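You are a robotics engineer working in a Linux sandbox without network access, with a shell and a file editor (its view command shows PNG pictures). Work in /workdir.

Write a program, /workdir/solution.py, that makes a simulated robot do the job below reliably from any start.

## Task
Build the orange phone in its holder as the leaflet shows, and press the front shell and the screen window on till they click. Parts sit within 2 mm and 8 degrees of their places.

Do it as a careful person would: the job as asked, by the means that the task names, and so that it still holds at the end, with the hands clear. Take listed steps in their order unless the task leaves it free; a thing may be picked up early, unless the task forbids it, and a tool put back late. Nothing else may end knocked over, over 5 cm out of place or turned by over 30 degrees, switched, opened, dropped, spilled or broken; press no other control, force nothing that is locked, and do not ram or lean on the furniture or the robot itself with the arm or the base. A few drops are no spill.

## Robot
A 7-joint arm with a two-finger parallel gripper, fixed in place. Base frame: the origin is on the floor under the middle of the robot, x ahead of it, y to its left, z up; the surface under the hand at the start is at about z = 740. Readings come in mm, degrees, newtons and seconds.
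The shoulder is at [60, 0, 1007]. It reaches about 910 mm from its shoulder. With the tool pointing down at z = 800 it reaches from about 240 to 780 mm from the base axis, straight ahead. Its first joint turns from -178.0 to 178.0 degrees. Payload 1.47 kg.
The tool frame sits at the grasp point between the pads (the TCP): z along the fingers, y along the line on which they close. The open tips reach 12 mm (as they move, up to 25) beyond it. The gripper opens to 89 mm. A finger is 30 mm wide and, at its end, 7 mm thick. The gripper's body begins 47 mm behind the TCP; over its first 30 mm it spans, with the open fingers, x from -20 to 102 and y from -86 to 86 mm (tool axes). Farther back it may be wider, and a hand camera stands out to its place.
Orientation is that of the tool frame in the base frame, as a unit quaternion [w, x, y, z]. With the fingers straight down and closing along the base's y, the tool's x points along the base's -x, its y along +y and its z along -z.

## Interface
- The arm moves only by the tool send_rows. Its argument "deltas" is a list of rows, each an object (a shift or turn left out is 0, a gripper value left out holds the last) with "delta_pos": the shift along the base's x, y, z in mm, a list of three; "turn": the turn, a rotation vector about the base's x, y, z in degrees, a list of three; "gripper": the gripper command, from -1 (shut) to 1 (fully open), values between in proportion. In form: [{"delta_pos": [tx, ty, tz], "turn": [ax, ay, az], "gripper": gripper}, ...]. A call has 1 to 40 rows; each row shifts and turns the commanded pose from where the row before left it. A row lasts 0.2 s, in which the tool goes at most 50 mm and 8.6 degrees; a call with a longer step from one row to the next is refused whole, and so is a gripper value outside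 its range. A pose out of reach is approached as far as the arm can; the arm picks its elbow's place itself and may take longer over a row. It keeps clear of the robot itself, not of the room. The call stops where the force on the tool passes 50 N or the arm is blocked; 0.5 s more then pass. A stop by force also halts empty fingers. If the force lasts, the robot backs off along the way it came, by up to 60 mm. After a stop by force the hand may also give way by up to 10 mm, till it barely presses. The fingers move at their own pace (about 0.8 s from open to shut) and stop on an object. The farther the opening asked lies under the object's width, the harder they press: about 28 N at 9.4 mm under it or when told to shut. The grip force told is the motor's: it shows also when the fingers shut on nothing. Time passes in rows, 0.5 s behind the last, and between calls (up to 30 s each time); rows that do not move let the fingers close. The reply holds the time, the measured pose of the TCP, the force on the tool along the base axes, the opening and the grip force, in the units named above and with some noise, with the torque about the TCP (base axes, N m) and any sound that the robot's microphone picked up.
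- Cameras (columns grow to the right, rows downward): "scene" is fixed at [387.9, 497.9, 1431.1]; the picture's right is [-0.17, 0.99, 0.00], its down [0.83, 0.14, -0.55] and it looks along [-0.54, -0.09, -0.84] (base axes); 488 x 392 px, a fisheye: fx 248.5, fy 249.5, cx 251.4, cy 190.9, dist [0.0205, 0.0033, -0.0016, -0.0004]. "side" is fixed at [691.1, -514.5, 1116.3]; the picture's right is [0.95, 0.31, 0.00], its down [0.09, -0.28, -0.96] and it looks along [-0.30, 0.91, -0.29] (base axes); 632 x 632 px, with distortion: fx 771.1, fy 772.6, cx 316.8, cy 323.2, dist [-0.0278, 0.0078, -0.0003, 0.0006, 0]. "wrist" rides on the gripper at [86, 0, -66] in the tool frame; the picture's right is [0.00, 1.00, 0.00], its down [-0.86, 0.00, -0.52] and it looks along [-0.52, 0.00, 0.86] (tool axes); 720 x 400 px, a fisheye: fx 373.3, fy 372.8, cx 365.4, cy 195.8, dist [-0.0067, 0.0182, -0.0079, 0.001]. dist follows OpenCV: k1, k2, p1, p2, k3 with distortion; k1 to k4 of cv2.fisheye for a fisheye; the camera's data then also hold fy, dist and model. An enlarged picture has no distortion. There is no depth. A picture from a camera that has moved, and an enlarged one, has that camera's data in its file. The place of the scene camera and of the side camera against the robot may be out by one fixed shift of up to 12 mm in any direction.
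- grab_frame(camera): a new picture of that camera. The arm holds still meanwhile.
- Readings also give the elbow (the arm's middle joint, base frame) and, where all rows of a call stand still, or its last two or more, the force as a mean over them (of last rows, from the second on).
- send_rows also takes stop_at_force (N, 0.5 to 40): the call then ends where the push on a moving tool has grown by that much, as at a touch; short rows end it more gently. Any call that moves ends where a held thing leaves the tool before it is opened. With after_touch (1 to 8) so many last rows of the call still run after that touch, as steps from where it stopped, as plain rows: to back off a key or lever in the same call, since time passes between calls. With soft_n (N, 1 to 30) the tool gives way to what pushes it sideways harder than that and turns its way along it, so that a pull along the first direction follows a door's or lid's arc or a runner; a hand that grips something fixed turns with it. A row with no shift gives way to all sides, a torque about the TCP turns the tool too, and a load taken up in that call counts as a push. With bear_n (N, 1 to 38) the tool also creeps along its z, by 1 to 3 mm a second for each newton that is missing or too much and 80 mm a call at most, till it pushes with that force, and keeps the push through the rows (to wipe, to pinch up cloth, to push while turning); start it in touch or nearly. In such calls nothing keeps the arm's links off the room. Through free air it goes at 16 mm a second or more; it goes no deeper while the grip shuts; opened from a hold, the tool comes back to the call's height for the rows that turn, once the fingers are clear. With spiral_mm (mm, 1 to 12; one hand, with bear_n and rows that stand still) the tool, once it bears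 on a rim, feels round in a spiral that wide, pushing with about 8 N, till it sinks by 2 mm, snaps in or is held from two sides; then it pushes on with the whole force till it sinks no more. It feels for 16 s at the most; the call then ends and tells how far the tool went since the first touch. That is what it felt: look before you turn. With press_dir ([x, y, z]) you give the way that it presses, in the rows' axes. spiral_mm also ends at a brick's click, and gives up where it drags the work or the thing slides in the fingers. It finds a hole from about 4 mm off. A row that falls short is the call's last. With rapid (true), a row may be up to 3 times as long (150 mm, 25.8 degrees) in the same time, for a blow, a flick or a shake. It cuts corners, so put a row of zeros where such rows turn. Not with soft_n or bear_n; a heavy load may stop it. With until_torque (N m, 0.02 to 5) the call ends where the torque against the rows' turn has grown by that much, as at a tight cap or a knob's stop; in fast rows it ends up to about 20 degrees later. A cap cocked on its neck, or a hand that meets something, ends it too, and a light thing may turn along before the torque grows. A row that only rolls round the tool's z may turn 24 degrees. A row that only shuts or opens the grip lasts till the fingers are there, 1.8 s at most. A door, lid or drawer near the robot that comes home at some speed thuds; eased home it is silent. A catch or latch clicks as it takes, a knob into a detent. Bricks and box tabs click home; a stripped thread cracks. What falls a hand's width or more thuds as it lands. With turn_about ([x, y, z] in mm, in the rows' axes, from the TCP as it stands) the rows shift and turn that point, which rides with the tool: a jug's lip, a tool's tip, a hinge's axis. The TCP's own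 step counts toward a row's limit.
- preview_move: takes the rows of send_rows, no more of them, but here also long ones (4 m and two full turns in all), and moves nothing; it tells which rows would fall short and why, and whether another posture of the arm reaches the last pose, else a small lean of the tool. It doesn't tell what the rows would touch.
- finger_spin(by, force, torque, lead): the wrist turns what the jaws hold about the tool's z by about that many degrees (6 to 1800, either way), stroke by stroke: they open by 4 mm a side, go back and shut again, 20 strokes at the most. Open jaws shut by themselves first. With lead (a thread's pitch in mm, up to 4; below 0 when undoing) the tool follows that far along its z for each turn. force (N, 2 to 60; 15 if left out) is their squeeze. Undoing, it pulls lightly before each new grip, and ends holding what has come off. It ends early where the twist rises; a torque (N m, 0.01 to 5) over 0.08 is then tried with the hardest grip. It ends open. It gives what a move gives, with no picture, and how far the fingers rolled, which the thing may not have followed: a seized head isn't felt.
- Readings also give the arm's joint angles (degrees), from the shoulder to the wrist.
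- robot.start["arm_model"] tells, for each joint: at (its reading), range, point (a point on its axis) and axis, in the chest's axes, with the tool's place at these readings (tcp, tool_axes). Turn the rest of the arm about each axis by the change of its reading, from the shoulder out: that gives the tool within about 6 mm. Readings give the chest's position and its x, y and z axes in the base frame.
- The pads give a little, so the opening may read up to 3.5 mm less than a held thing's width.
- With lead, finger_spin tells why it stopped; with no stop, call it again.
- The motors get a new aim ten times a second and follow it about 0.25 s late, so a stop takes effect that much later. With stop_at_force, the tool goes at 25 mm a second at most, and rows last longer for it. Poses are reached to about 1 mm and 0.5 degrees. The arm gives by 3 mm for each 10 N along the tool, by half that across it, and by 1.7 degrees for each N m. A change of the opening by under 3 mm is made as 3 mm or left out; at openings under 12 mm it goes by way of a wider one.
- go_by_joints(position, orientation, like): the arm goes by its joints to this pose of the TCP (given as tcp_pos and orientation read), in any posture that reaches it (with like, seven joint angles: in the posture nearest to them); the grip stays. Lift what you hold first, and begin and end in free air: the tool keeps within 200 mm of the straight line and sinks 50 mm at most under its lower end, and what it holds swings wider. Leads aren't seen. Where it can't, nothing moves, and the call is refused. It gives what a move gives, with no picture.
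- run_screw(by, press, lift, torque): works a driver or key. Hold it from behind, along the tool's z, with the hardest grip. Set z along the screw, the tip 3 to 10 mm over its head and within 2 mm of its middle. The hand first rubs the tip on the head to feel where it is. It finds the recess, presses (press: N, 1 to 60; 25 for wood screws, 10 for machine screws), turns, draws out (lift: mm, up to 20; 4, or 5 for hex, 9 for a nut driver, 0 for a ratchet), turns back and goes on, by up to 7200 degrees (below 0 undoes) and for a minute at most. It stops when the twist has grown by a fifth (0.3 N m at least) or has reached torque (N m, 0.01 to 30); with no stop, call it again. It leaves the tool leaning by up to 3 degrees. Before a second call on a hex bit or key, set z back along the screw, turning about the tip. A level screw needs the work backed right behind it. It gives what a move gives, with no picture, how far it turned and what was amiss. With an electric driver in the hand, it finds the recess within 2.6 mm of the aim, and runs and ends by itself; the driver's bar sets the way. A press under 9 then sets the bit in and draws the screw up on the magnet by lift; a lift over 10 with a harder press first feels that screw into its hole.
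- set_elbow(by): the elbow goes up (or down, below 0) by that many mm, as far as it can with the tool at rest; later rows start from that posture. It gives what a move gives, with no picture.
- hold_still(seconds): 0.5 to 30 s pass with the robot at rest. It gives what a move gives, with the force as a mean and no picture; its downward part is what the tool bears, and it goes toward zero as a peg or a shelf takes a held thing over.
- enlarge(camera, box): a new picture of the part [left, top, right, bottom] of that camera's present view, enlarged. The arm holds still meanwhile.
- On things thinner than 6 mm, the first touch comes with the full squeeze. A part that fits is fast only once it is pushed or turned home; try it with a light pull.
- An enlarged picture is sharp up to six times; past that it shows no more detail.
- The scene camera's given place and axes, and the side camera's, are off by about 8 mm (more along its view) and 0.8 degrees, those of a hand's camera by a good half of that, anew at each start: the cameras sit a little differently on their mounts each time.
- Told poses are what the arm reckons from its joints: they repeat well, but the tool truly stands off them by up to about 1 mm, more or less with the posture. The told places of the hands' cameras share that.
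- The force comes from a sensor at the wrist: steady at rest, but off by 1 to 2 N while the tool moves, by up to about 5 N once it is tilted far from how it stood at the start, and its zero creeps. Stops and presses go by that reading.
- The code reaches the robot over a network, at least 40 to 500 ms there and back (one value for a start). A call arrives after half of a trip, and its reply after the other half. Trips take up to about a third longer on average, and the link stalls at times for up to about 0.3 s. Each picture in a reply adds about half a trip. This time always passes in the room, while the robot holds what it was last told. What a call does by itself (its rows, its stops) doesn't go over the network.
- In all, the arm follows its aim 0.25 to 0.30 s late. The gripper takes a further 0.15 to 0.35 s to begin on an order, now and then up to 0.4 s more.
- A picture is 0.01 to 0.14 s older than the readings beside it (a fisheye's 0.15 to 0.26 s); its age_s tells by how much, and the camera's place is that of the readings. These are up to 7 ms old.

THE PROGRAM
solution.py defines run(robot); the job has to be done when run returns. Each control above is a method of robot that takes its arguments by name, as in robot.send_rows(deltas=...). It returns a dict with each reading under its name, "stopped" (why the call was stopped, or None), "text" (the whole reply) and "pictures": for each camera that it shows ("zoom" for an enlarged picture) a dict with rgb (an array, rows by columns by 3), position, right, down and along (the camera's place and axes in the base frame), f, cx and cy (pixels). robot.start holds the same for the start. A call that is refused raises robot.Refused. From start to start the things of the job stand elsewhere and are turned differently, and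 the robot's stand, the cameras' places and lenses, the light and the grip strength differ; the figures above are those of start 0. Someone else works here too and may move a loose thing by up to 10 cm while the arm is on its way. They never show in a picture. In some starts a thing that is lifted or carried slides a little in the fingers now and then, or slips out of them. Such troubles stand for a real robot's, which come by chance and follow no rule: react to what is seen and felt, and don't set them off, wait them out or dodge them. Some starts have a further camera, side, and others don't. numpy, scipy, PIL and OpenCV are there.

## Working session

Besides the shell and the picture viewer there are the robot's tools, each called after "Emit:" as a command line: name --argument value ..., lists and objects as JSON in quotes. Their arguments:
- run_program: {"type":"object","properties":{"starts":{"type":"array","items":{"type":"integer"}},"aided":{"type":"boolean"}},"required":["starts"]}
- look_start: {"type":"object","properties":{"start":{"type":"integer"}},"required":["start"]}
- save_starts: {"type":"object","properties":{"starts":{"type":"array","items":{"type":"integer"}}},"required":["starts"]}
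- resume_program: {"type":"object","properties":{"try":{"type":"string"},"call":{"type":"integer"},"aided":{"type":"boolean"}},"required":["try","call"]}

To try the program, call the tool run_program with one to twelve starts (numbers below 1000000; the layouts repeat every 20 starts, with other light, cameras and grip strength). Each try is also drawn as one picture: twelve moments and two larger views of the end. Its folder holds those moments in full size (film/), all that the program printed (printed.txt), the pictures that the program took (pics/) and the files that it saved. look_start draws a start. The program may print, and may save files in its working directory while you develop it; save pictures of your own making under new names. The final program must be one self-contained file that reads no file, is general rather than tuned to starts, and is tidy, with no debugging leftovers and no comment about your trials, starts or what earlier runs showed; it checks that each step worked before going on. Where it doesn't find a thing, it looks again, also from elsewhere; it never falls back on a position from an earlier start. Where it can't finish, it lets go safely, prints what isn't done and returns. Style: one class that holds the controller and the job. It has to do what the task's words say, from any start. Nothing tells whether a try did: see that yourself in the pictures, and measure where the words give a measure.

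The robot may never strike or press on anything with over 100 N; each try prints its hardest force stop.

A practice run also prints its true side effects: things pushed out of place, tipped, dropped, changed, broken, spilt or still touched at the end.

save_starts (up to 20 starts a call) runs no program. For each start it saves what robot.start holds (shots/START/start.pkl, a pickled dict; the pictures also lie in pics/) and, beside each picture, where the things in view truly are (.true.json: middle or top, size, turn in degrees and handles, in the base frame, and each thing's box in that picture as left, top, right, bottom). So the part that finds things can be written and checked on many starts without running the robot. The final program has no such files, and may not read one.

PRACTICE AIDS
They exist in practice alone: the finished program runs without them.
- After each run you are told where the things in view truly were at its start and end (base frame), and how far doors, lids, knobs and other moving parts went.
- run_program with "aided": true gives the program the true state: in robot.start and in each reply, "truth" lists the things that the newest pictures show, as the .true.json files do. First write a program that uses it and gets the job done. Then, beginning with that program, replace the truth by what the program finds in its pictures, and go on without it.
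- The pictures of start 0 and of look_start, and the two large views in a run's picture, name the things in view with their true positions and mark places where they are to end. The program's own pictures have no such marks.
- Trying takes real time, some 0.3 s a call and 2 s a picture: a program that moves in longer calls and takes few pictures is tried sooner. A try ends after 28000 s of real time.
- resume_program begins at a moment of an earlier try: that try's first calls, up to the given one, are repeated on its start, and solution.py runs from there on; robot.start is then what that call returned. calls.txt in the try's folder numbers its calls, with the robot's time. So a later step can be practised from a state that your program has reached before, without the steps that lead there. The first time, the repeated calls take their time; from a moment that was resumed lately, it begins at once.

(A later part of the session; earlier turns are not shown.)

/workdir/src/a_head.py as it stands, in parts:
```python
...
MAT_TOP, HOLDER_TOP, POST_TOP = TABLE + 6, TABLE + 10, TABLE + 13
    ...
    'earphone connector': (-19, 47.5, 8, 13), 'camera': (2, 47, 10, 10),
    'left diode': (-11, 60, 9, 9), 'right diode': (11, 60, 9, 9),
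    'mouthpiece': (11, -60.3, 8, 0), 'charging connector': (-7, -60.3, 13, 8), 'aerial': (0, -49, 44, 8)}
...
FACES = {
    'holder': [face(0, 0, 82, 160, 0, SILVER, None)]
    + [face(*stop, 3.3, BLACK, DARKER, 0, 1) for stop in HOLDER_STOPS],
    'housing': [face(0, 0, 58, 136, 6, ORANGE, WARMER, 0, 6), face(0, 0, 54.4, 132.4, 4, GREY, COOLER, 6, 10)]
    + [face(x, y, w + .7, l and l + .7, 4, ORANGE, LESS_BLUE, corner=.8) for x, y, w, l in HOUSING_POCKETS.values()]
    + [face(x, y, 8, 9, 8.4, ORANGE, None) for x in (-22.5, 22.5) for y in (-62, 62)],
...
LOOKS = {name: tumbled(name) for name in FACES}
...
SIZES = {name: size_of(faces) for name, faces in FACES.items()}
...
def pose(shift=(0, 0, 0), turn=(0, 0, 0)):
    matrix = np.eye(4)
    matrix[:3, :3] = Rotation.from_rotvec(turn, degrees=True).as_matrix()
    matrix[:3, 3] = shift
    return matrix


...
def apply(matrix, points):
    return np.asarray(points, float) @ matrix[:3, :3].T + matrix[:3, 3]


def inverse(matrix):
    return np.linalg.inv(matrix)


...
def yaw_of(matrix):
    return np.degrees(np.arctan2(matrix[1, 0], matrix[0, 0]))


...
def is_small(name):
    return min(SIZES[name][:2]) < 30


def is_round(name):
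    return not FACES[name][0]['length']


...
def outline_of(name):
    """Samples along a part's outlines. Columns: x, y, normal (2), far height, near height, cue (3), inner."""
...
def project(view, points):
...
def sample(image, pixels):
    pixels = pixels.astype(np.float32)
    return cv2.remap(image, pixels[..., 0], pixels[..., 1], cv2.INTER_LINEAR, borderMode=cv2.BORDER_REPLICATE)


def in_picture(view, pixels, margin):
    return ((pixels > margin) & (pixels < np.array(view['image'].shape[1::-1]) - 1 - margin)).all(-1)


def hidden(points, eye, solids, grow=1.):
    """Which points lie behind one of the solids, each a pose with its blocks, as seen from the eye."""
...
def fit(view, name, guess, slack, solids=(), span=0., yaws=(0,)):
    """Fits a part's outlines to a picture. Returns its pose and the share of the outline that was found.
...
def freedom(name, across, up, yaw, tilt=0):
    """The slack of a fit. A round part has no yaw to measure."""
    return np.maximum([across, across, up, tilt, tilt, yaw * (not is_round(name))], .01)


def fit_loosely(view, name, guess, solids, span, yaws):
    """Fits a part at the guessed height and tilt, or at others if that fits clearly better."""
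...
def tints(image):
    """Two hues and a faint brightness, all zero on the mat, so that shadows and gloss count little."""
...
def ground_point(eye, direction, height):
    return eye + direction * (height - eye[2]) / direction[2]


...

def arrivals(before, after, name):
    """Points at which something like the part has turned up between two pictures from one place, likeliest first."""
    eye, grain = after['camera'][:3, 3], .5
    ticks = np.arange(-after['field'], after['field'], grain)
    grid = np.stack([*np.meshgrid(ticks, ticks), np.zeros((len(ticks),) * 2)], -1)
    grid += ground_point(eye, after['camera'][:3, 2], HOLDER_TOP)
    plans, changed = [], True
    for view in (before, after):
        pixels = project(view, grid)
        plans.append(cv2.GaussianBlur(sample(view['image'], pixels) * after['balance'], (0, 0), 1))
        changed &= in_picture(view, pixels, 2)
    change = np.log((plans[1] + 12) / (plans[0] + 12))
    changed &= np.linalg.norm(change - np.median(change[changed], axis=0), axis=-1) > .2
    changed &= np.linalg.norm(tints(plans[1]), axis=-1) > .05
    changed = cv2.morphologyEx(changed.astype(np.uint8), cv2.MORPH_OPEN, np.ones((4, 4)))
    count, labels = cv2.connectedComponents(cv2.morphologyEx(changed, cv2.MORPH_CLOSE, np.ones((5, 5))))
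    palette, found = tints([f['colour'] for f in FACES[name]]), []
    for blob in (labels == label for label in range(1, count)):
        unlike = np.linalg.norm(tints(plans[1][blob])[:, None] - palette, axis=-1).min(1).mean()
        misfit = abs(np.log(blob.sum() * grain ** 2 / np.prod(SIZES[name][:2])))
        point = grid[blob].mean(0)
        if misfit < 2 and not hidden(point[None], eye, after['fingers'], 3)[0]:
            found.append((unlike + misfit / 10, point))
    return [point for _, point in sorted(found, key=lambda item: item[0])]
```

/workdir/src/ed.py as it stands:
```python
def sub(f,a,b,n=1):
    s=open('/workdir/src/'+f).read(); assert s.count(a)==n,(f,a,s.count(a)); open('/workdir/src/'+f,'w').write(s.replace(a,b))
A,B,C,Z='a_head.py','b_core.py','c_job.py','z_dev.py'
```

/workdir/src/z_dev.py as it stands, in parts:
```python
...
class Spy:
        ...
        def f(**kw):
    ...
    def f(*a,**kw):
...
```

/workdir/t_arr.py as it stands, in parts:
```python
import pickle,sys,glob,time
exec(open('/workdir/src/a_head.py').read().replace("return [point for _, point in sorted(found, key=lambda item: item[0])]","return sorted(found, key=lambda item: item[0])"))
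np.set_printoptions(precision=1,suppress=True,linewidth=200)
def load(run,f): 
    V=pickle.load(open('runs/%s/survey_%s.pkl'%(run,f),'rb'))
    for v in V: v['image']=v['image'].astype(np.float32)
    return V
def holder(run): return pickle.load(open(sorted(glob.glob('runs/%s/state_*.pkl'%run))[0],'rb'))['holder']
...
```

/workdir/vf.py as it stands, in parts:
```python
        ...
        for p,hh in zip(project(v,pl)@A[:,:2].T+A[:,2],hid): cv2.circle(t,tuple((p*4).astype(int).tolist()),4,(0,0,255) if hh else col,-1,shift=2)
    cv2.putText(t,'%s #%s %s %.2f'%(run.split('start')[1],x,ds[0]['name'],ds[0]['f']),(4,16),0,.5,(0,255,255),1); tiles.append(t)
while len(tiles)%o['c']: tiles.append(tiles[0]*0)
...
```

```bash
cd /workdir; cat > t_arr2.py <<'EOF'
exec(open('t_arr.py').read().split("if __name__")[0])
for run,a,b,name in (('024_start66',37,310,'mouthpiece'),('024_start66',37,348,'charging connector'),('024_start66',37,430,'earpiece'),('024_start77',37,208,'earphone connector'),('025_start89',35,199,'earphone connector'),('025_start91',39,299,'right diode'),('025_start98',35,207,'earphone connector'),('025_start93',35,520,'call keys')):
    A,B=load(run,a),load(run,b); H=holder(run); B=B[:2]+B[3:]
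    print(run,name)
    for i in range(4):
        t=time.time(); r=arrivals(A[i],B[i],name); print('  ',i,'%.1fs'%(time.time()-t),len(r),[('%.2f'%s,apply(inverse(H),p)[:2].round().tolist()) for s,p in r[:4]])
EOF
python t_arr2.py
```

```text
024_start66 mouthpiece
   0 0.5s 6 [('0.41', [5.0, -29.0]), ('0.42', [-144.0, 49.0]), ('0.44', [-330.0, -86.0]), ('0.50', [-229.0, -242.0])]
   1 0.5s 2 [('0.27', [1.0, -19.0]), ('0.37', [-1.0, -12.0])]
   2 0.6s 28 [('0.29', [203.0, 38.0]), ('0.29', [-5.0, -17.0]), ('0.31', [232.0, 38.0]), ('0.31', [217.0, 38.0])]
   3 0.5s 13 [('0.29', [41.0, -4.0]), ('0.30', [203.0, 39.0]), ('0.34', [99.0, -140.0]), ('0.39', [118.0, 10.0])]
024_start66 charging connector
   0 0.4s 3 [('0.27', [-214.0, -9.0]), ('0.29', [-119.0, 50.0]), ('0.35', [-140.0, 49.0])]
   1 0.5s 10 [('0.04', [-0.0, -17.0]), ('0.19', [-341.0, 102.0]), ('0.20', [-200.0, -80.0]), ('0.21', [-38.0, 54.0])]
   2 0.5s 27 [('0.04', [-6.0, -17.0]), ('0.09', [-7.0, -32.0]), ('0.11', [203.0, 38.0]), ('0.11', [217.0, 38.0])]
   3 0.4s 10 [('0.13', [156.0, -129.0]), ('0.15', [223.0, -75.0]), ('0.22', [209.0, -52.0]), ('0.22', [250.0, -29.0])]
024_start66 earpiece
   0 0.5s 9 [('0.14', [-202.0, -224.0]), ('0.18', [-143.0, -247.0]), ('0.19', [-240.0, -102.0]), ('0.21', [-211.0, -251.0])]
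   1 0.5s 6 [('0.20', [-222.0, -106.0]), ('0.21', [-210.0, -106.0]), ('0.22', [-214.0, -143.0]), ('0.23', [-226.0, -51.0])]
   2 0.5s 18 [('0.15', [156.0, -127.0]), ('0.16', [223.0, -74.0]), ('0.18', [250.0, -6.0]), ('0.19', [94.0, 115.0])]
   3 0.4s 13 [('0.10', [156.0, -129.0]), ('0.15', [-21.0, -81.0]), ('0.16', [223.0, -75.0]), ('0.19', [250.0, -143.0])]
024_start77 earphone connector
   0 0.5s 5 [('0.31', [-150.0, -220.0]), ('0.33', [-201.0, -3.0]), ('0.35', [-2.0, -14.0]), ('0.39', [-163.0, -292.0])]
   1 0.4s 5 [('0.21', [-114.0, -59.0]), ('0.22', [-196.0, 135.0]), ('0.26', [-109.0, -91.0]), ('0.30', [-138.0, -91.0])]
   2 0.4s 5 [('0.19', [85.0, 47.0]), ('0.26', [125.0, 135.0]), ('0.32', [240.0, -99.0]), ('0.36', [180.0, -93.0])]
   3 0.4s 12 [('0.19', [85.0, 43.0]), ('0.25', [311.0, 15.0]), ('0.26', [201.0, -199.0]), ('0.26', [248.0, -12.0])]
025_start89 earphone connector
   0 0.6s 13 [('0.24', [-200.0, -254.0]), ('0.26', [-209.0, -218.0]), ('0.26', [-1.0, -13.0]), ('0.28', [-138.0, -225.0])]
   1 0.5s 5 [('0.28', [-111.0, -63.0]), ('0.31', [-111.0, -97.0]), ('0.34', [-141.0, -103.0]), ('0.39', [-201.0, -6.0])]
   2 0.4s 1 [('0.23', [53.0, 46.0])]
   3 0.5s 12 [('0.23', [54.0, 42.0]), ('0.25', [344.0, -196.0]), ('0.26', [334.0, -111.0]), ('0.27', [345.0, -77.0])]
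025_start91 right diode
   0 0.5s 13 [('0.14', [-4.0, -14.0]), ('0.14', [-7.0, -30.0]), ('0.20', [-208.0, -215.0]), ('0.20', [-140.0, -251.0])]
   1 0.3s 4 [('0.27', [-355.0, 111.0]), ('0.30', [-199.0, -9.0]), ('0.38', [-212.0, -139.0]), ('0.41', [-113.0, -148.0])]
   2 0.4s 9 [('0.05', [6.0, -33.0]), ('0.12', [95.0, 134.0]), ('0.14', [37.0, 48.0]), ('0.17', [310.0, 126.0])]
   3 0.4s 4 [('0.17', [52.0, 13.0]), ('0.35', [102.0, 64.0]), ('0.41', [116.0, 72.0]), ('0.46', [230.0, -51.0])]
025_start98 earphone connector
   0 0.4s 1 [('0.23', [-4.0, -13.0])]
   1 0.4s 0 []
   2 0.5s 9 [('0.20', [308.0, -8.0]), ('0.22', [1.0, -34.0]), ('0.23', [111.0, 132.0]), ('0.25', [-16.0, -34.0])]
   3 0.5s 3 [('0.20', [308.0, -12.0]), ('0.34', [104.0, 67.0]), ('0.40', [226.0, -39.0])]
025_start93 call keys
   0 0.7s 4 [('0.22', [-243.0, -271.0]), ('0.24', [-6.0, -28.0]), ('0.24', [-25.0, -81.0]), ('0.26', [-120.0, -137.0])]
   1 0.6s 3 [('0.34', [-121.0, -142.0]), ('0.35', [-207.0, -69.0]), ('0.35', [-208.0, -146.0])]
   2 0.5s 1 [('0.36', [120.0, 80.0])]
   3 0.5s 4 [('0.21', [313.0, 11.0]), ('0.25', [5.0, -27.0]), ('0.43', [108.0, 62.0]), ('0.48', [231.0, 3.0])]
```

```bash
cd /workdir; cat > t_arr3.py <<'EOF'
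exec(open('t_arr.py').read().split("if __name__")[0])
T=[]
for run,a,b,i in (('025_start89',35,199,3),('024_start77',37,208,3),('025_start91',39,299,0)):
    A,B=load(run,a),load(run,b); B=B[:2]+B[3:]; before,after=A[i],B[i]
    eye=after['camera'][:3,3]; ticks=np.arange(-200,200,.5); grid=np.stack([*np.meshgrid(ticks,ticks),np.zeros((800,800))],-1)+ground_point(eye,after['camera'][:3,2],750)
    P=[cv2.GaussianBlur(sample(v['image'],project(v,grid))*after['balance'],(0,0),1) for v in(before,after)]
    ch=np.log((P[1]+12)/(P[0]+12)); print(np.median(ch,axis=(0,1)), np.linalg.norm(before['camera'][:3,3]-eye))
    T.append(np.vstack([P[0],P[1],np.clip(128+200*ch,0,255)]))
cv2.imwrite('v/a.png',cv2.resize(np.hstack(T)[:,:,::-1],None,fx=.62,fy=.62,interpolation=cv2.INTER_AREA))
EOF
python t_arr3.py
```

```text
[-0. -0. -0.] 0.6581163139134043
[0.1 0.1 0.1] 0.5049980158674762
[-0. -0. -0.] 1.5946600756468279[ WARN:0@1.598] global loadsave.cpp:1063 imwrite_ Unsupported depth image for selected encoder is fallbacked to CV_8U.
```

View /workdir/v/a.png

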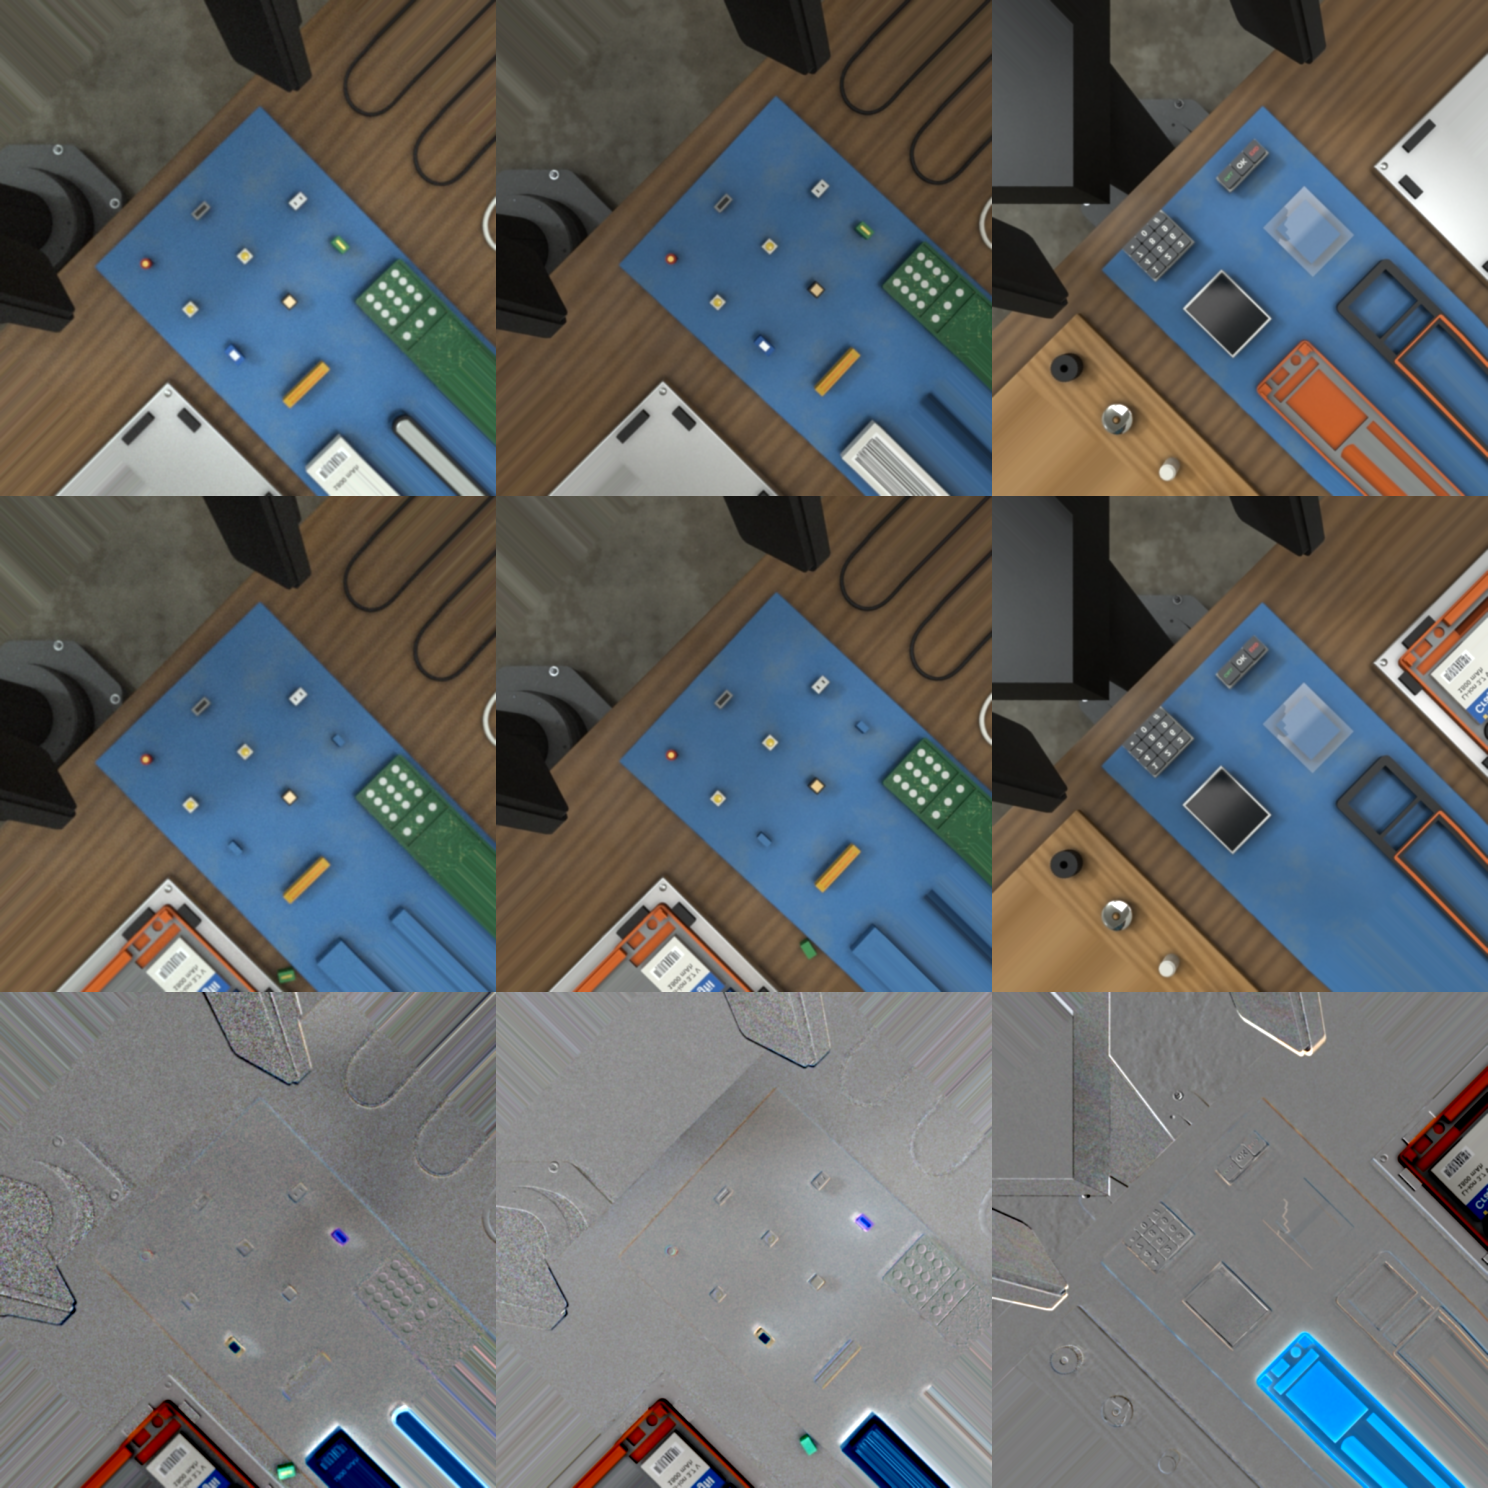

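```bash
cd /workdir/src; cat > e2.py <<'EOF'
from ed import *
s=open('a_head.py').read(); s=s[:s.index('def arrivals')]
s+='''def arrivals(before, after, name):
    """Points at which something like the part has turned up between two pictures from one place, likeliest first."""
    eye, grain, near = after['camera'][:3, 3], .5, np.ones((5, 5))
    ticks = np.arange(-after['field'], after['field'], grain)
    grid = np.stack([*np.meshgrid(ticks, ticks), np.zeros((len(ticks),) * 2)], -1)
    grid += ground_point(eye, after['camera'][:3, 2], HOLDER_TOP)
    plans, shown = [], True
    for view in (before, after):
        pixels = project(view, grid)
        plans.append(cv2.GaussianBlur(sample(view['image'], pixels) * after['balance'], (0, 0), .8))
        shown &= in_picture(view, pixels, 2)
    old, new = np.log(np.float32(plans) + 25)
    new -= np.median((new - old)[shown], axis=0)
    # What the earlier picture shows a millimetre away doesn't count as a change.
    change = np.linalg.norm(new - np.clip(new, cv2.erode(old, near), cv2.dilate(old, near)), axis=-1) * shown
    changed = cv2.morphologyEx((change > .13).astype(np.uint8), cv2.MORPH_OPEN, np.ones((3, 3)))
    count, labels = cv2.connectedComponents(cv2.morphologyEx(changed, cv2.MORPH_CLOSE, near))
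    palette, area, found = tints([f['colour'] for f in FACES[name]]), np.prod(SIZES[name][:2]) / grain ** 2, []
    for blob in (labels == label for label in range(1, count)):
        unlike = np.linalg.norm(tints(plans[1][blob])[:, None] - palette, axis=-1).min(1)
        weight = change[blob] * np.exp(-(unlike / .16) ** 2)
        point = np.average(grid[blob], 0, weight + 1e-3)
        if blob.sum() < 5 * area and weight.sum() > area / 100 and not hidden(point[None], eye, after['fingers'], 3)[0]:
            found.append((weight.sum() / max(area, blob.sum()), point))
    return [point for _, point in sorted(found, key=lambda item: -item[0])]
'''
open('a_head.py','w').write(s)
EOF
python e2.py; cd ..; sed -i 's/key=lambda item: item\[0\])\]","return sorted(found, key=lambda item: item\[0\])"/key=lambda item: -item[0])]","return sorted(found, key=lambda item: -item[0])"/' t_arr.py; python t_arr2.py
```

```text
024_start66 mouthpiece
   0 0.4s 0 []
   1 0.3s 0 []
   2 0.7s 10 [('0.19', [141.0, 7.0]), ('0.15', [108.0, 10.0]), ('0.03', [-6.0, -15.0]), ('0.03', [219.0, 18.0])]
   3 0.6s 8 [('0.14', [141.0, 11.0]), ('0.14', [99.0, -139.0]), ('0.11', [107.0, 13.0]), ('0.03', [233.0, 41.0])]
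024_start66 charging connector
   0 0.3s 0 []
   1 0.4s 0 []
   2 0.7s 30 [('0.38', [205.0, 3.0]), ('0.37', [-6.0, -15.0]), ('0.37', [219.0, 20.0]), ('0.36', [224.0, -76.0])]
   3 0.5s 24 [('0.43', [224.0, -76.0]), ('0.32', [233.0, 41.0]), ('0.29', [219.0, 41.0]), ('0.26', [157.0, -129.0])]
024_start66 earpiece
   0 0.2s 0 []
   1 0.3s 0 []
   2 0.5s 15 [('0.36', [224.0, -76.0]), ('0.20', [156.0, -129.0]), ('0.11', [98.0, -140.0]), ('0.09', [150.0, 87.0])]
   3 0.4s 13 [('0.41', [224.0, -76.0]), ('0.27', [157.0, -129.0]), ('0.09', [99.0, -142.0]), ('0.07', [152.0, -100.0])]
024_start77 earphone connector
   0 0.3s 0 []
   1 0.4s 3 [('0.03', [-115.0, -59.0]), ('0.02', [-109.0, -92.0]), ('0.01', [-202.0, 135.0])]
   2 0.4s 4 [('0.26', [84.0, 46.0]), ('0.04', [121.0, 137.0]), ('0.03', [182.0, 91.0]), ('0.02', [242.0, -55.0])]
   3 0.4s 2 [('0.29', [84.0, 43.0]), ('0.01', [242.0, -170.0])]
025_start89 earphone connector
   0 0.5s 1 [('0.05', [-2.0, -13.0])]
   1 0.5s 2 [('0.04', [-112.0, -63.0]), ('0.04', [-112.0, -98.0])]
   2 0.4s 3 [('0.27', [53.0, 45.0]), ('0.03', [150.0, 80.0]), ('0.02', [218.0, -63.0])]
   3 0.5s 3 [('0.30', [54.0, 42.0]), ('0.01', [151.0, 73.0]), ('0.01', [219.0, -59.0])]
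025_start91 right diode
   0 0.4s 1 [('0.02', [-11.0, -10.0])]
   1 0.3s 0 []
   2 0.4s 9 [('0.68', [51.0, 16.0]), ('0.05', [173.0, -97.0]), ('0.05', [171.0, -46.0]), ('0.04', [112.0, -100.0])]
   3 0.4s 6 [('0.68', [50.0, 13.0]), ('0.05', [173.0, -94.0]), ('0.04', [112.0, -97.0]), ('0.03', [232.0, -47.0])]
025_start98 earphone connector
   0 0.4s 0 []
   1 0.3s 0 []
   2 0.4s 4 [('0.27', [308.0, -9.0]), ('0.03', [160.0, 94.0]), ('0.02', [228.0, -48.0]), ('0.01', [114.0, -34.0])]
   3 0.3s 2 [('0.27', [308.0, -13.0]), ('0.02', [228.0, -44.0])]
025_start93 call keys
   0 0.4s 4 [('0.17', [-217.0, -81.0]), ('0.06', [-118.0, -145.0]), ('0.05', [-209.0, -153.0]), ('0.03', [-203.0, -78.0])]
   1 0.5s 2 [('0.05', [-209.0, -152.0]), ('0.05', [-119.0, -146.0])]
   2 0.5s 4 [('0.09', [110.0, 77.0]), ('0.04', [134.0, 3.0]), ('0.03', [165.0, 86.0]), ('0.03', [232.0, -71.0])]
   3 0.6s 2 [('0.06', [109.0, 64.0]), ('0.06', [133.0, 8.0])]
```

```bash
cd /workdir; cat >> src/a_head.py <<'EOF'


def recognise(view, name, guess, solids):
    """Tries all the looks of a stray part near a guessed pose. Returns the best as (score, look, pose)."""
    fits = []
    for look in LOOKS[name]:
        width, length, _ = SIZES[look]
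        if is_small(name):
            widest = 45 if width == length else 90
            yaws = [0] if is_round(look) else np.arange(-widest, widest, min(7.5, 120 / max(width, length)))
            where, found = fit(view, look, guess, freedom(look, 5, 1, 90), solids, 6, yaws)
        else:
            where, found = fit_loosely(view, look, guess, solids, 8, range(-8, 9, 2))
        fits.append((found, look, where))
    return fits
EOF
cat > t_rec.py <<'EOF'
exec(open('t_arr.py').read().split("if __name__")[0])
C=[('024_start66',290,0,'mouthpiece',(99.67,-139.75,-4),'side'),('024_start66',322,0,'charging connector',(224.7,-76.9,-4),'back'),
('024_start66',430,4,'earpiece',(156.75,-129.9,-4),'back'),('024_start77',208,2,'earphone connector',(82,44,-10),'?'),
('025_start80',263,1,'right diode',(160.8,-37.4,-4),'top -82'),('025_start84',430,1,'earpiece',(173.4,-103.9,-4),'top 22'),
('025_start86',237,0,'left diode',(17.6,43.5,4),'top 54'),('025_start89',179,1,'earphone connector',(51.6,45.8,-10),'top 123'),
('025_start91',279,0,'right diode',(49,15.1,-10),'back 131'),('025_start93',498,0,'call keys',(.3,-19,13),'tilt40'),('025_start98',119,0,'motor',(18.6,26.8,3),'tilt27'),
('025_start98',207,3,'earphone connector',(310,-9,-10),'?'),('025_start84',289,0,'mouthpiece',(134,-156.8,3),'top'),
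('025_start86',237,0,'left diode',(-3,40,4),'NONE'),('025_start89',179,1,'earphone connector',(60,0,-10),'NONE'),('025_start86',237,0,'left diode',(0,-20,4),'NONE'),('025_start80',263,1,'right diode',(170,-100,-4),'NONE')]
T=[]
for run,k,i,name,p,note in C:
    v=load(run,k)[i]; H=holder(run); g=H@pose(np.add(p,(2,-1.5,0))); t=time.time()
    F=recognise(v,name,g,v['fingers'])
    print(run,name,note,p,'%.1fs'%(time.time()-t))
    for f,look,w in F: D=inverse(H)@w; print('     %s %.2f'%(look[1],f),D[:3,3],round(yaw_of(D)))
    f,look,w=max(F,key=lambda x:x[0]+.15*(x[1][1]=='top'))
    c=project(v,apply(g,(0,0,3))); r=26*v['focal'][0]/np.linalg.norm(g[:3,3]-v['camera'][:3,3]); S=300
    im=cv2.warpAffine(v['image'].astype(np.uint8),np.array([[S/2/r,0,S/2-c[0]*S/2/r],[0,S/2/r,S/2-c[1]*S/2/r]]),(S,S),flags=cv2.INTER_CUBIC)
    o=outline_of(look); px=(project(v,apply(w,np.c_[o[:,:2],o[:,4]]))-c)*S/2/r+S/2
    for x,y in px: cv2.circle(im,(int(x),int(y)),1,(255,0,255),-1)
    cv2.putText(im,'%s %s %.2f'%(note,look[1],f),(3,14),0,.5,(255,255,0),1); T.append(im)
while len(T)%5: T.append(T[0]*0)
cv2.imwrite('v/a.png',np.vstack([np.hstack(T[i:i+5]) for i in range(0,len(T),5)])[:,:,::-1])
EOF
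python t_rec.py
```

```text
024_start66 mouthpiece side (99.67, -139.75, -4) 0.1s
     top 0.53 [  99.  -139.9   -4. ] 0
     back 0.63 [  98.9 -138.4   -4. ] 0
     side 1.00 [  98.9 -139.2   -4.1] 2
024_start66 charging connector back (224.7, -76.9, -4) 0.5s
     top 0.14 [225.5 -76.   -4.1] -16
     back 0.78 [223.6 -76.6  -4. ] -5
     side 0.85 [223.2 -75.9  -4.5] -5
     end 0.50 [223.7 -76.   -3.9] -5
024_start66 earpiece back (156.75, -129.9, -4) 0.4s
     top 0.27 [ 156.3 -129.8   -4.4] 0
     back 1.00 [ 156.3 -129.8   -4.4] 0
     side 0.60 [ 156.5 -128.3   -4.1] 1
     end 0.51 [ 161.7 -129.7   -4. ] -89
024_start77 earphone connector ? (82, 44, -10) 0.4s
     top 0.48 [84.6 46.4 -9.8] 10
     back 0.85 [ 82.   46.3 -10. ] -77
     side 0.86 [ 82.4  47.2 -10.1] -78
     end 0.81 [ 81.6  42.4 -10.2] -77
025_start80 right diode top -82 (160.8, -37.4, -4) 0.5s
     top 1.00 [159.7 -36.9  -4.4] 8
     back 0.50 [159.6 -37.   -4.3] 8
     side 0.82 [160.7 -37.6  -3.9] -82
025_start84 earpiece top 22 (173.4, -103.9, -4) 1.0s
     top 0.80 [ 172.3 -103.8   -4.6] 22
     back 0.65 [ 172.4 -104.1   -4.3] 22
     side 0.98 [ 172.6 -104.5   -4.7] 22
     end 0.52 [ 172.  -107.5   -4.1] 22
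025_start86 left diode top 54 (17.6, 43.5, 4) 0.6s
     top 1.00 [17.5 43.2  3.6] -36
     back 1.00 [17.5 43.2  3.6] -36
     side 0.54 [16.9 42.   4. ] -68
025_start89 earphone connector top 123 (51.6, 45.8, -10) 0.9s
     top 0.89 [51.6 44.9 -9.9] -57
     back 0.95 [ 51.5  45.  -10.6] 33
     side 0.48 [ 51.4  45.6 -10.5] 27
     end 0.36 [ 53.8  45.4 -10. ] 70
025_start91 right diode back 131 (49, 15.1, -10) 0.5s
     top 0.04 [ 48.1  15.5 -10.1] -48
     back 1.00 [ 48.   15.6 -10.4] -49
     side 0.68 [ 49.6  14.1 -10.2] 42
025_start93 call keys tilt40 (0.3, -19, 13) 4.9s
     top 0.49 [  0.5 -18.8  12.9] -5
     back 0.43 [  4.  -19.9  12.3] -6
     side 0.76 [  2.4 -21.9  13. ] -6
025_start98 motor tilt27 (18.6, 26.8, 3) 1.2s
     top 0.64 [16.5 26.6  2.9] 6
     back 1.00 [15.9 26.5  4.2] -90
     side 0.72 [25.6 27.1  3.5] -90
     end 0.68 [25.4 23.4  2.8] -89
025_start98 earphone connector ? (310, -9, -10) 0.4s
     top 0.12 [311.4  -9.6 -10.1] -36
     back 0.92 [311.3  -9.9 -10.3] 54
     side 0.54 [310.1  -9.7 -10. ] 54
     end 0.53 [310.7  -8.7 -10.1] 52
025_start84 mouthpiece top (134, -156.8, 3) 0.2s
     top 1.00 [ 132.6 -157.2    2.8] 0
     back 1.00 [ 132.6 -157.3    2.9] 0
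     side 0.74 [ 133.5 -157.2    2.9] -84
025_start86 left diode NONE (-3, 40, 4) 0.5s
     top 0.29 [ 0.5 44.3  4. ] -40
     back 0.98 [ 1.6 45.7  3.9] 0
     side 0.46 [ 1.7 44.3  4. ] 18
025_start89 earphone connector NONE (60, 0, -10) 0.8s
     top 0.08 [ 66.1  -0.9 -10. ] 1
     back 0.43 [ 65.   -0.8 -10. ] -89
     side 0.44 [ 63.9  -0.9 -10. ] -89
     end 0.36 [ 60.7  -2.  -10. ] -88
025_start86 left diode NONE (0, -20, 4) 0.5s
     top 0.48 [  5.7 -17.7   3.7] 1
     back 0.55 [ -2.9 -15.5   3.7] -44
     side 0.69 [ -3.3 -15.9   4.1] -92
025_start80 right diode NONE (170, -100, -4) 0.5s
     top 0.17 [ 166.9 -107.    -4. ] 36
     back 0.16 [ 168.3 -104.4   -4. ] 13
     side 0.13 [ 168.2 -103.    -4. ] 48
```

View /workdir/v/a.png

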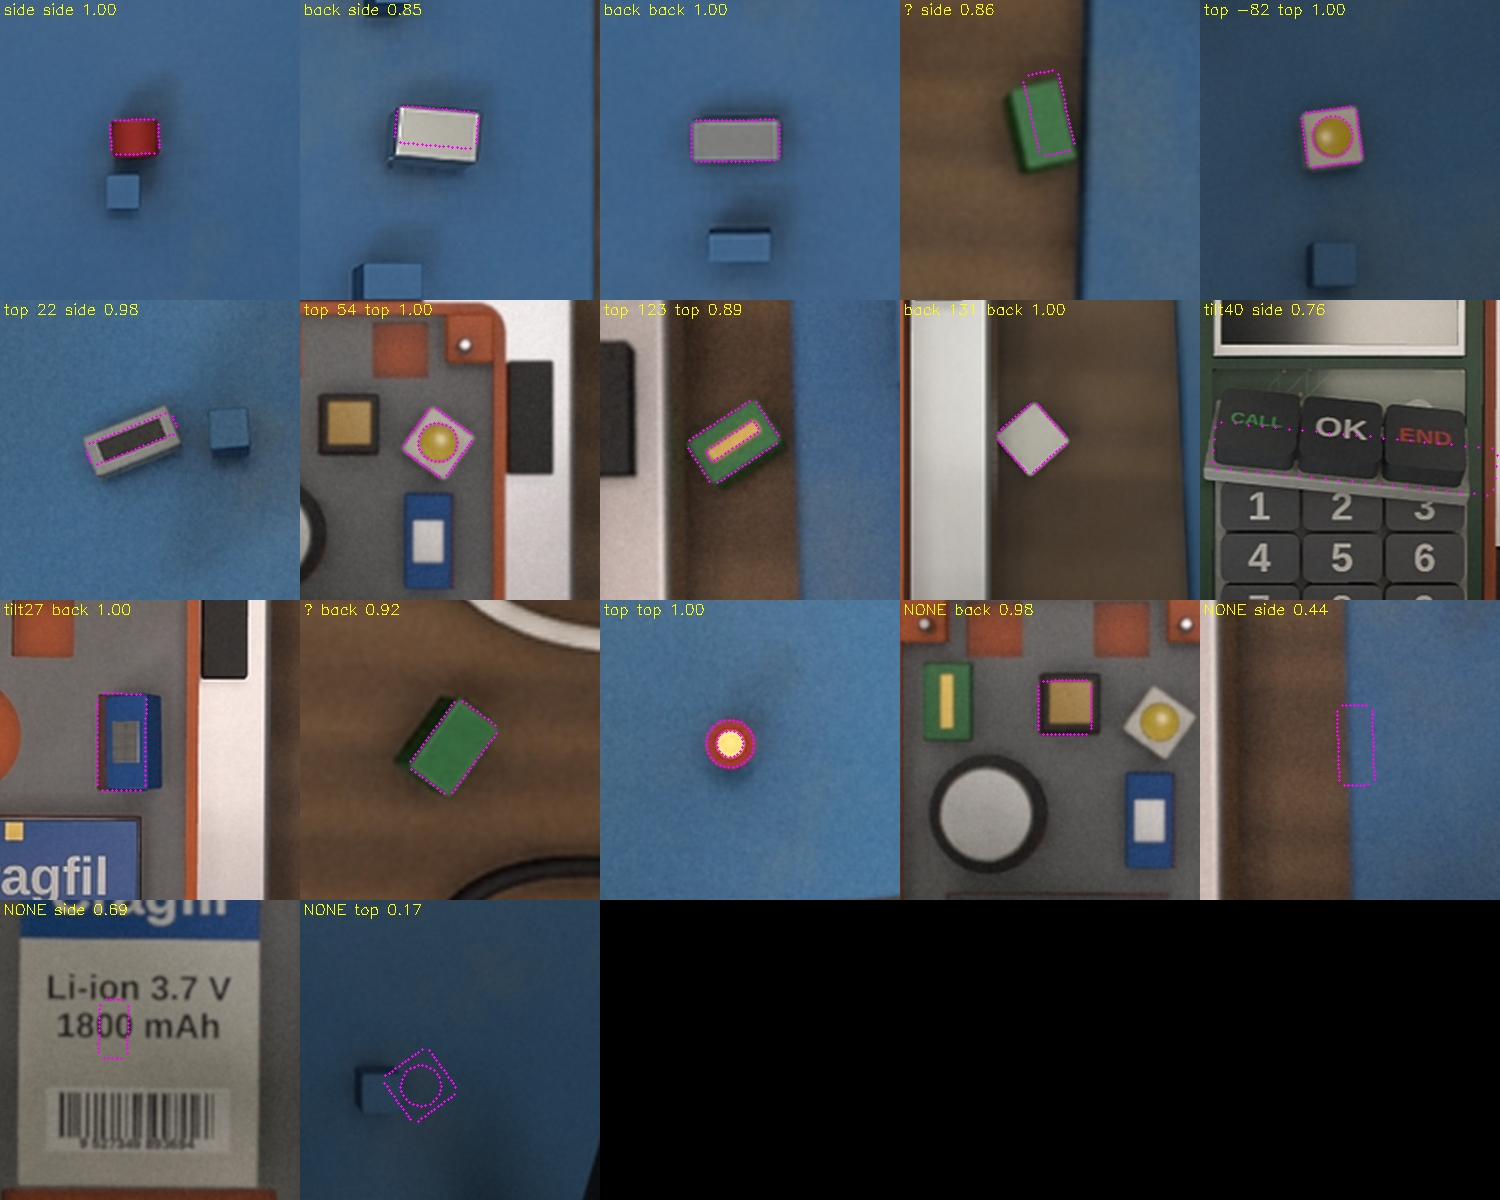

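```bash
cd /workdir; python - <<'EOF'
s=open('src/a_head.py').read(); s=s[:s.index('def recognise')]
s+='''def stands_out(view, look, where):
    """The share of a look's outer outline that has the part's one colour inside and another outside."""
    outline = outline_of(look)
    outline = outline[outline[:, 9] == 0]
    inside, outside = (np.log(sample(view['image'], project(view, apply(where, np.c_[
        outline[:, :2] + side * outline[:, 2:4], outline[:, 4]]))[None])[0] * view['balance'] + 25) for side in (-.7, 1.2))
    colour = np.median(inside, axis=0)
    off = colour - np.log(np.add(FACES[look][0]['colour'], 25))
    likeness = np.clip(2.5 - abs(off.mean()) / .35 - np.linalg.norm(off - off.mean()) / .25, 0, 1)
    return likeness * np.mean(np.linalg.norm(outside - colour, axis=1) > .06 + 1.5 * np.linalg.norm(inside - colour, axis=1))


def recognise(view, name, guess, solids, span):
    """Tries all the looks of a stray part near a guessed pose. Returns the best as (score, look, pose)."""
    fits = []
    for look in LOOKS[name]:
        width, length, _ = SIZES[look]
        if is_small(name):
            widest = 45 if width == length else 90
            yaws = [0] if is_round(look) else np.arange(-widest, widest, min(7.5, 120 / max(width, length)))
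            where, found = fit(view, look, guess, freedom(look, 5, 1, 90), solids, span, yaws)
            print('        ',look,round(found,2),round(stands_out(view, look, where),2))
            found = (found + stands_out(view, look, where)) / 2 + .3 * (look[1] == 'top') * np.clip(4 * found - 1.5, 0, 1)
        else:
            where, found = fit_loosely(view, look, guess, solids, 8, range(-8, 9, 2))
        fits.append((found, look, where))
    return fits
'''
open('src/a_head.py','w').write(s)
s=open('t_rec.py').read().replace("(2,-1.5,0)","(1,-1,0)").replace("v['fingers'])","v['fingers'],3.5)").replace("+.15*(x[1][1]=='top')","").replace("(82,44,-10)","(82,45,-10)")
s=s.replace("    for f,look,w in F: D=inverse(H)@w; print('     %s %.2f'%(look[1],f),D[:3,3],round(yaw_of(D)))\n","")
open('t_rec.py','w').write(s)
EOF
python t_rec.py | awk '/^ /{printf "%s %s %s | ", $(NF-2),$(NF-1),$NF; next}{print " <- " $0}'
```

```text
'top') 0.53 0.8 | 'back') 0.63 0.74 | 'side') 1.0 1.0 |  <- 024_start66 mouthpiece side (99.67, -139.75, -4) 0.1s
'top') 0.08 1.0 | 'back') 0.78 1.0 | 'side') 0.85 0.67 | 'end') 0.5 0.15 |  <- 024_start66 charging connector back (224.7, -76.9, -4) 0.2s
'top') 0.28 1.0 | 'back') 1.0 1.0 | 'side') 0.59 0.59 | 'end') 0.63 0.46 |  <- 024_start66 earpiece back (156.75, -129.9, -4) 0.1s
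'top') 0.5 0.29 | 'back') 0.85 1.0 | 'side') 0.86 0.64 | 'end') 0.4 0.18 |  <- 024_start77 earphone connector ? (82, 45, -10) 0.1s
'top') 1.0 1.0 | 'back') 0.5 1.0 | 'side') 0.82 0.65 |  <- 025_start80 right diode top -82 (160.8, -37.4, -4) 0.1s
'top') 0.8 1.0 | 'back') 0.65 1.0 | 'side') 0.98 0.49 | 'end') 0.52 0.54 |  <- 025_start84 earpiece top 22 (173.4, -103.9, -4) 0.3s
'top') 1.0 1.0 | 'back') 1.0 1.0 | 'side') 0.51 0.44 |  <- 025_start86 left diode top 54 (17.6, 43.5, 4) 0.2s
'top') 0.89 1.0 | 'back') 0.95 1.0 | 'side') 0.5 0.64 | 'end') 0.36 0.35 |  <- 025_start89 earphone connector top 123 (51.6, 45.8, -10) 0.4s
'top') 0.04 1.0 | 'back') 1.0 1.0 | 'side') 0.68 0.65 |  <- 025_start91 right diode back 131 (49, 15.1, -10) 0.2s
'top') 0.49 0.52 | 'back') 0.48 0.32 | 'side') 0.75 0.5 |  <- 025_start93 call keys tilt40 (0.3, -19, 13) 1.6s
'top') 0.64 0.75 | 'back') 1.0 0.62 | 'side') 0.85 0.62 | 'end') 0.7 0.0 |  <- 025_start98 motor tilt27 (18.6, 26.8, 3) 0.5s
'top') 0.12 1.0 | 'back') 0.92 1.0 | 'side') 0.52 0.64 | 'end') 0.56 0.5 |  <- 025_start98 earphone connector ? (310, -9, -10) 0.2s
'top') 1.0 1.0 | 'back') 1.0 1.0 | 'side') 0.76 0.65 |  <- 025_start84 mouthpiece top (134, -156.8, 3) 0.1s
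'top') 0.12 0.14 | 'back') 0.36 0.28 | 'side') 0.53 0.07 |  <- 025_start86 left diode NONE (-3, 40, 4) 0.2s
'top') 0.18 0.15 | 'back') 0.41 0.16 | 'side') 0.41 0.19 | 'end') 0.38 0.16 |  <- 025_start89 earphone connector NONE (60, 0, -10) 0.4s
'top') 0.39 0.21 | 'back') 0.47 0.27 | 'side') 0.44 0.09 |  <- 025_start86 left diode NONE (0, -20, 4) 0.2s
'top') 0.09 0.0 | 'back') 0.17 0.0 | 'side') 0.14 0.0 |  <- 025_start80 right diode NONE (170, -100, -4) 0.2s
```

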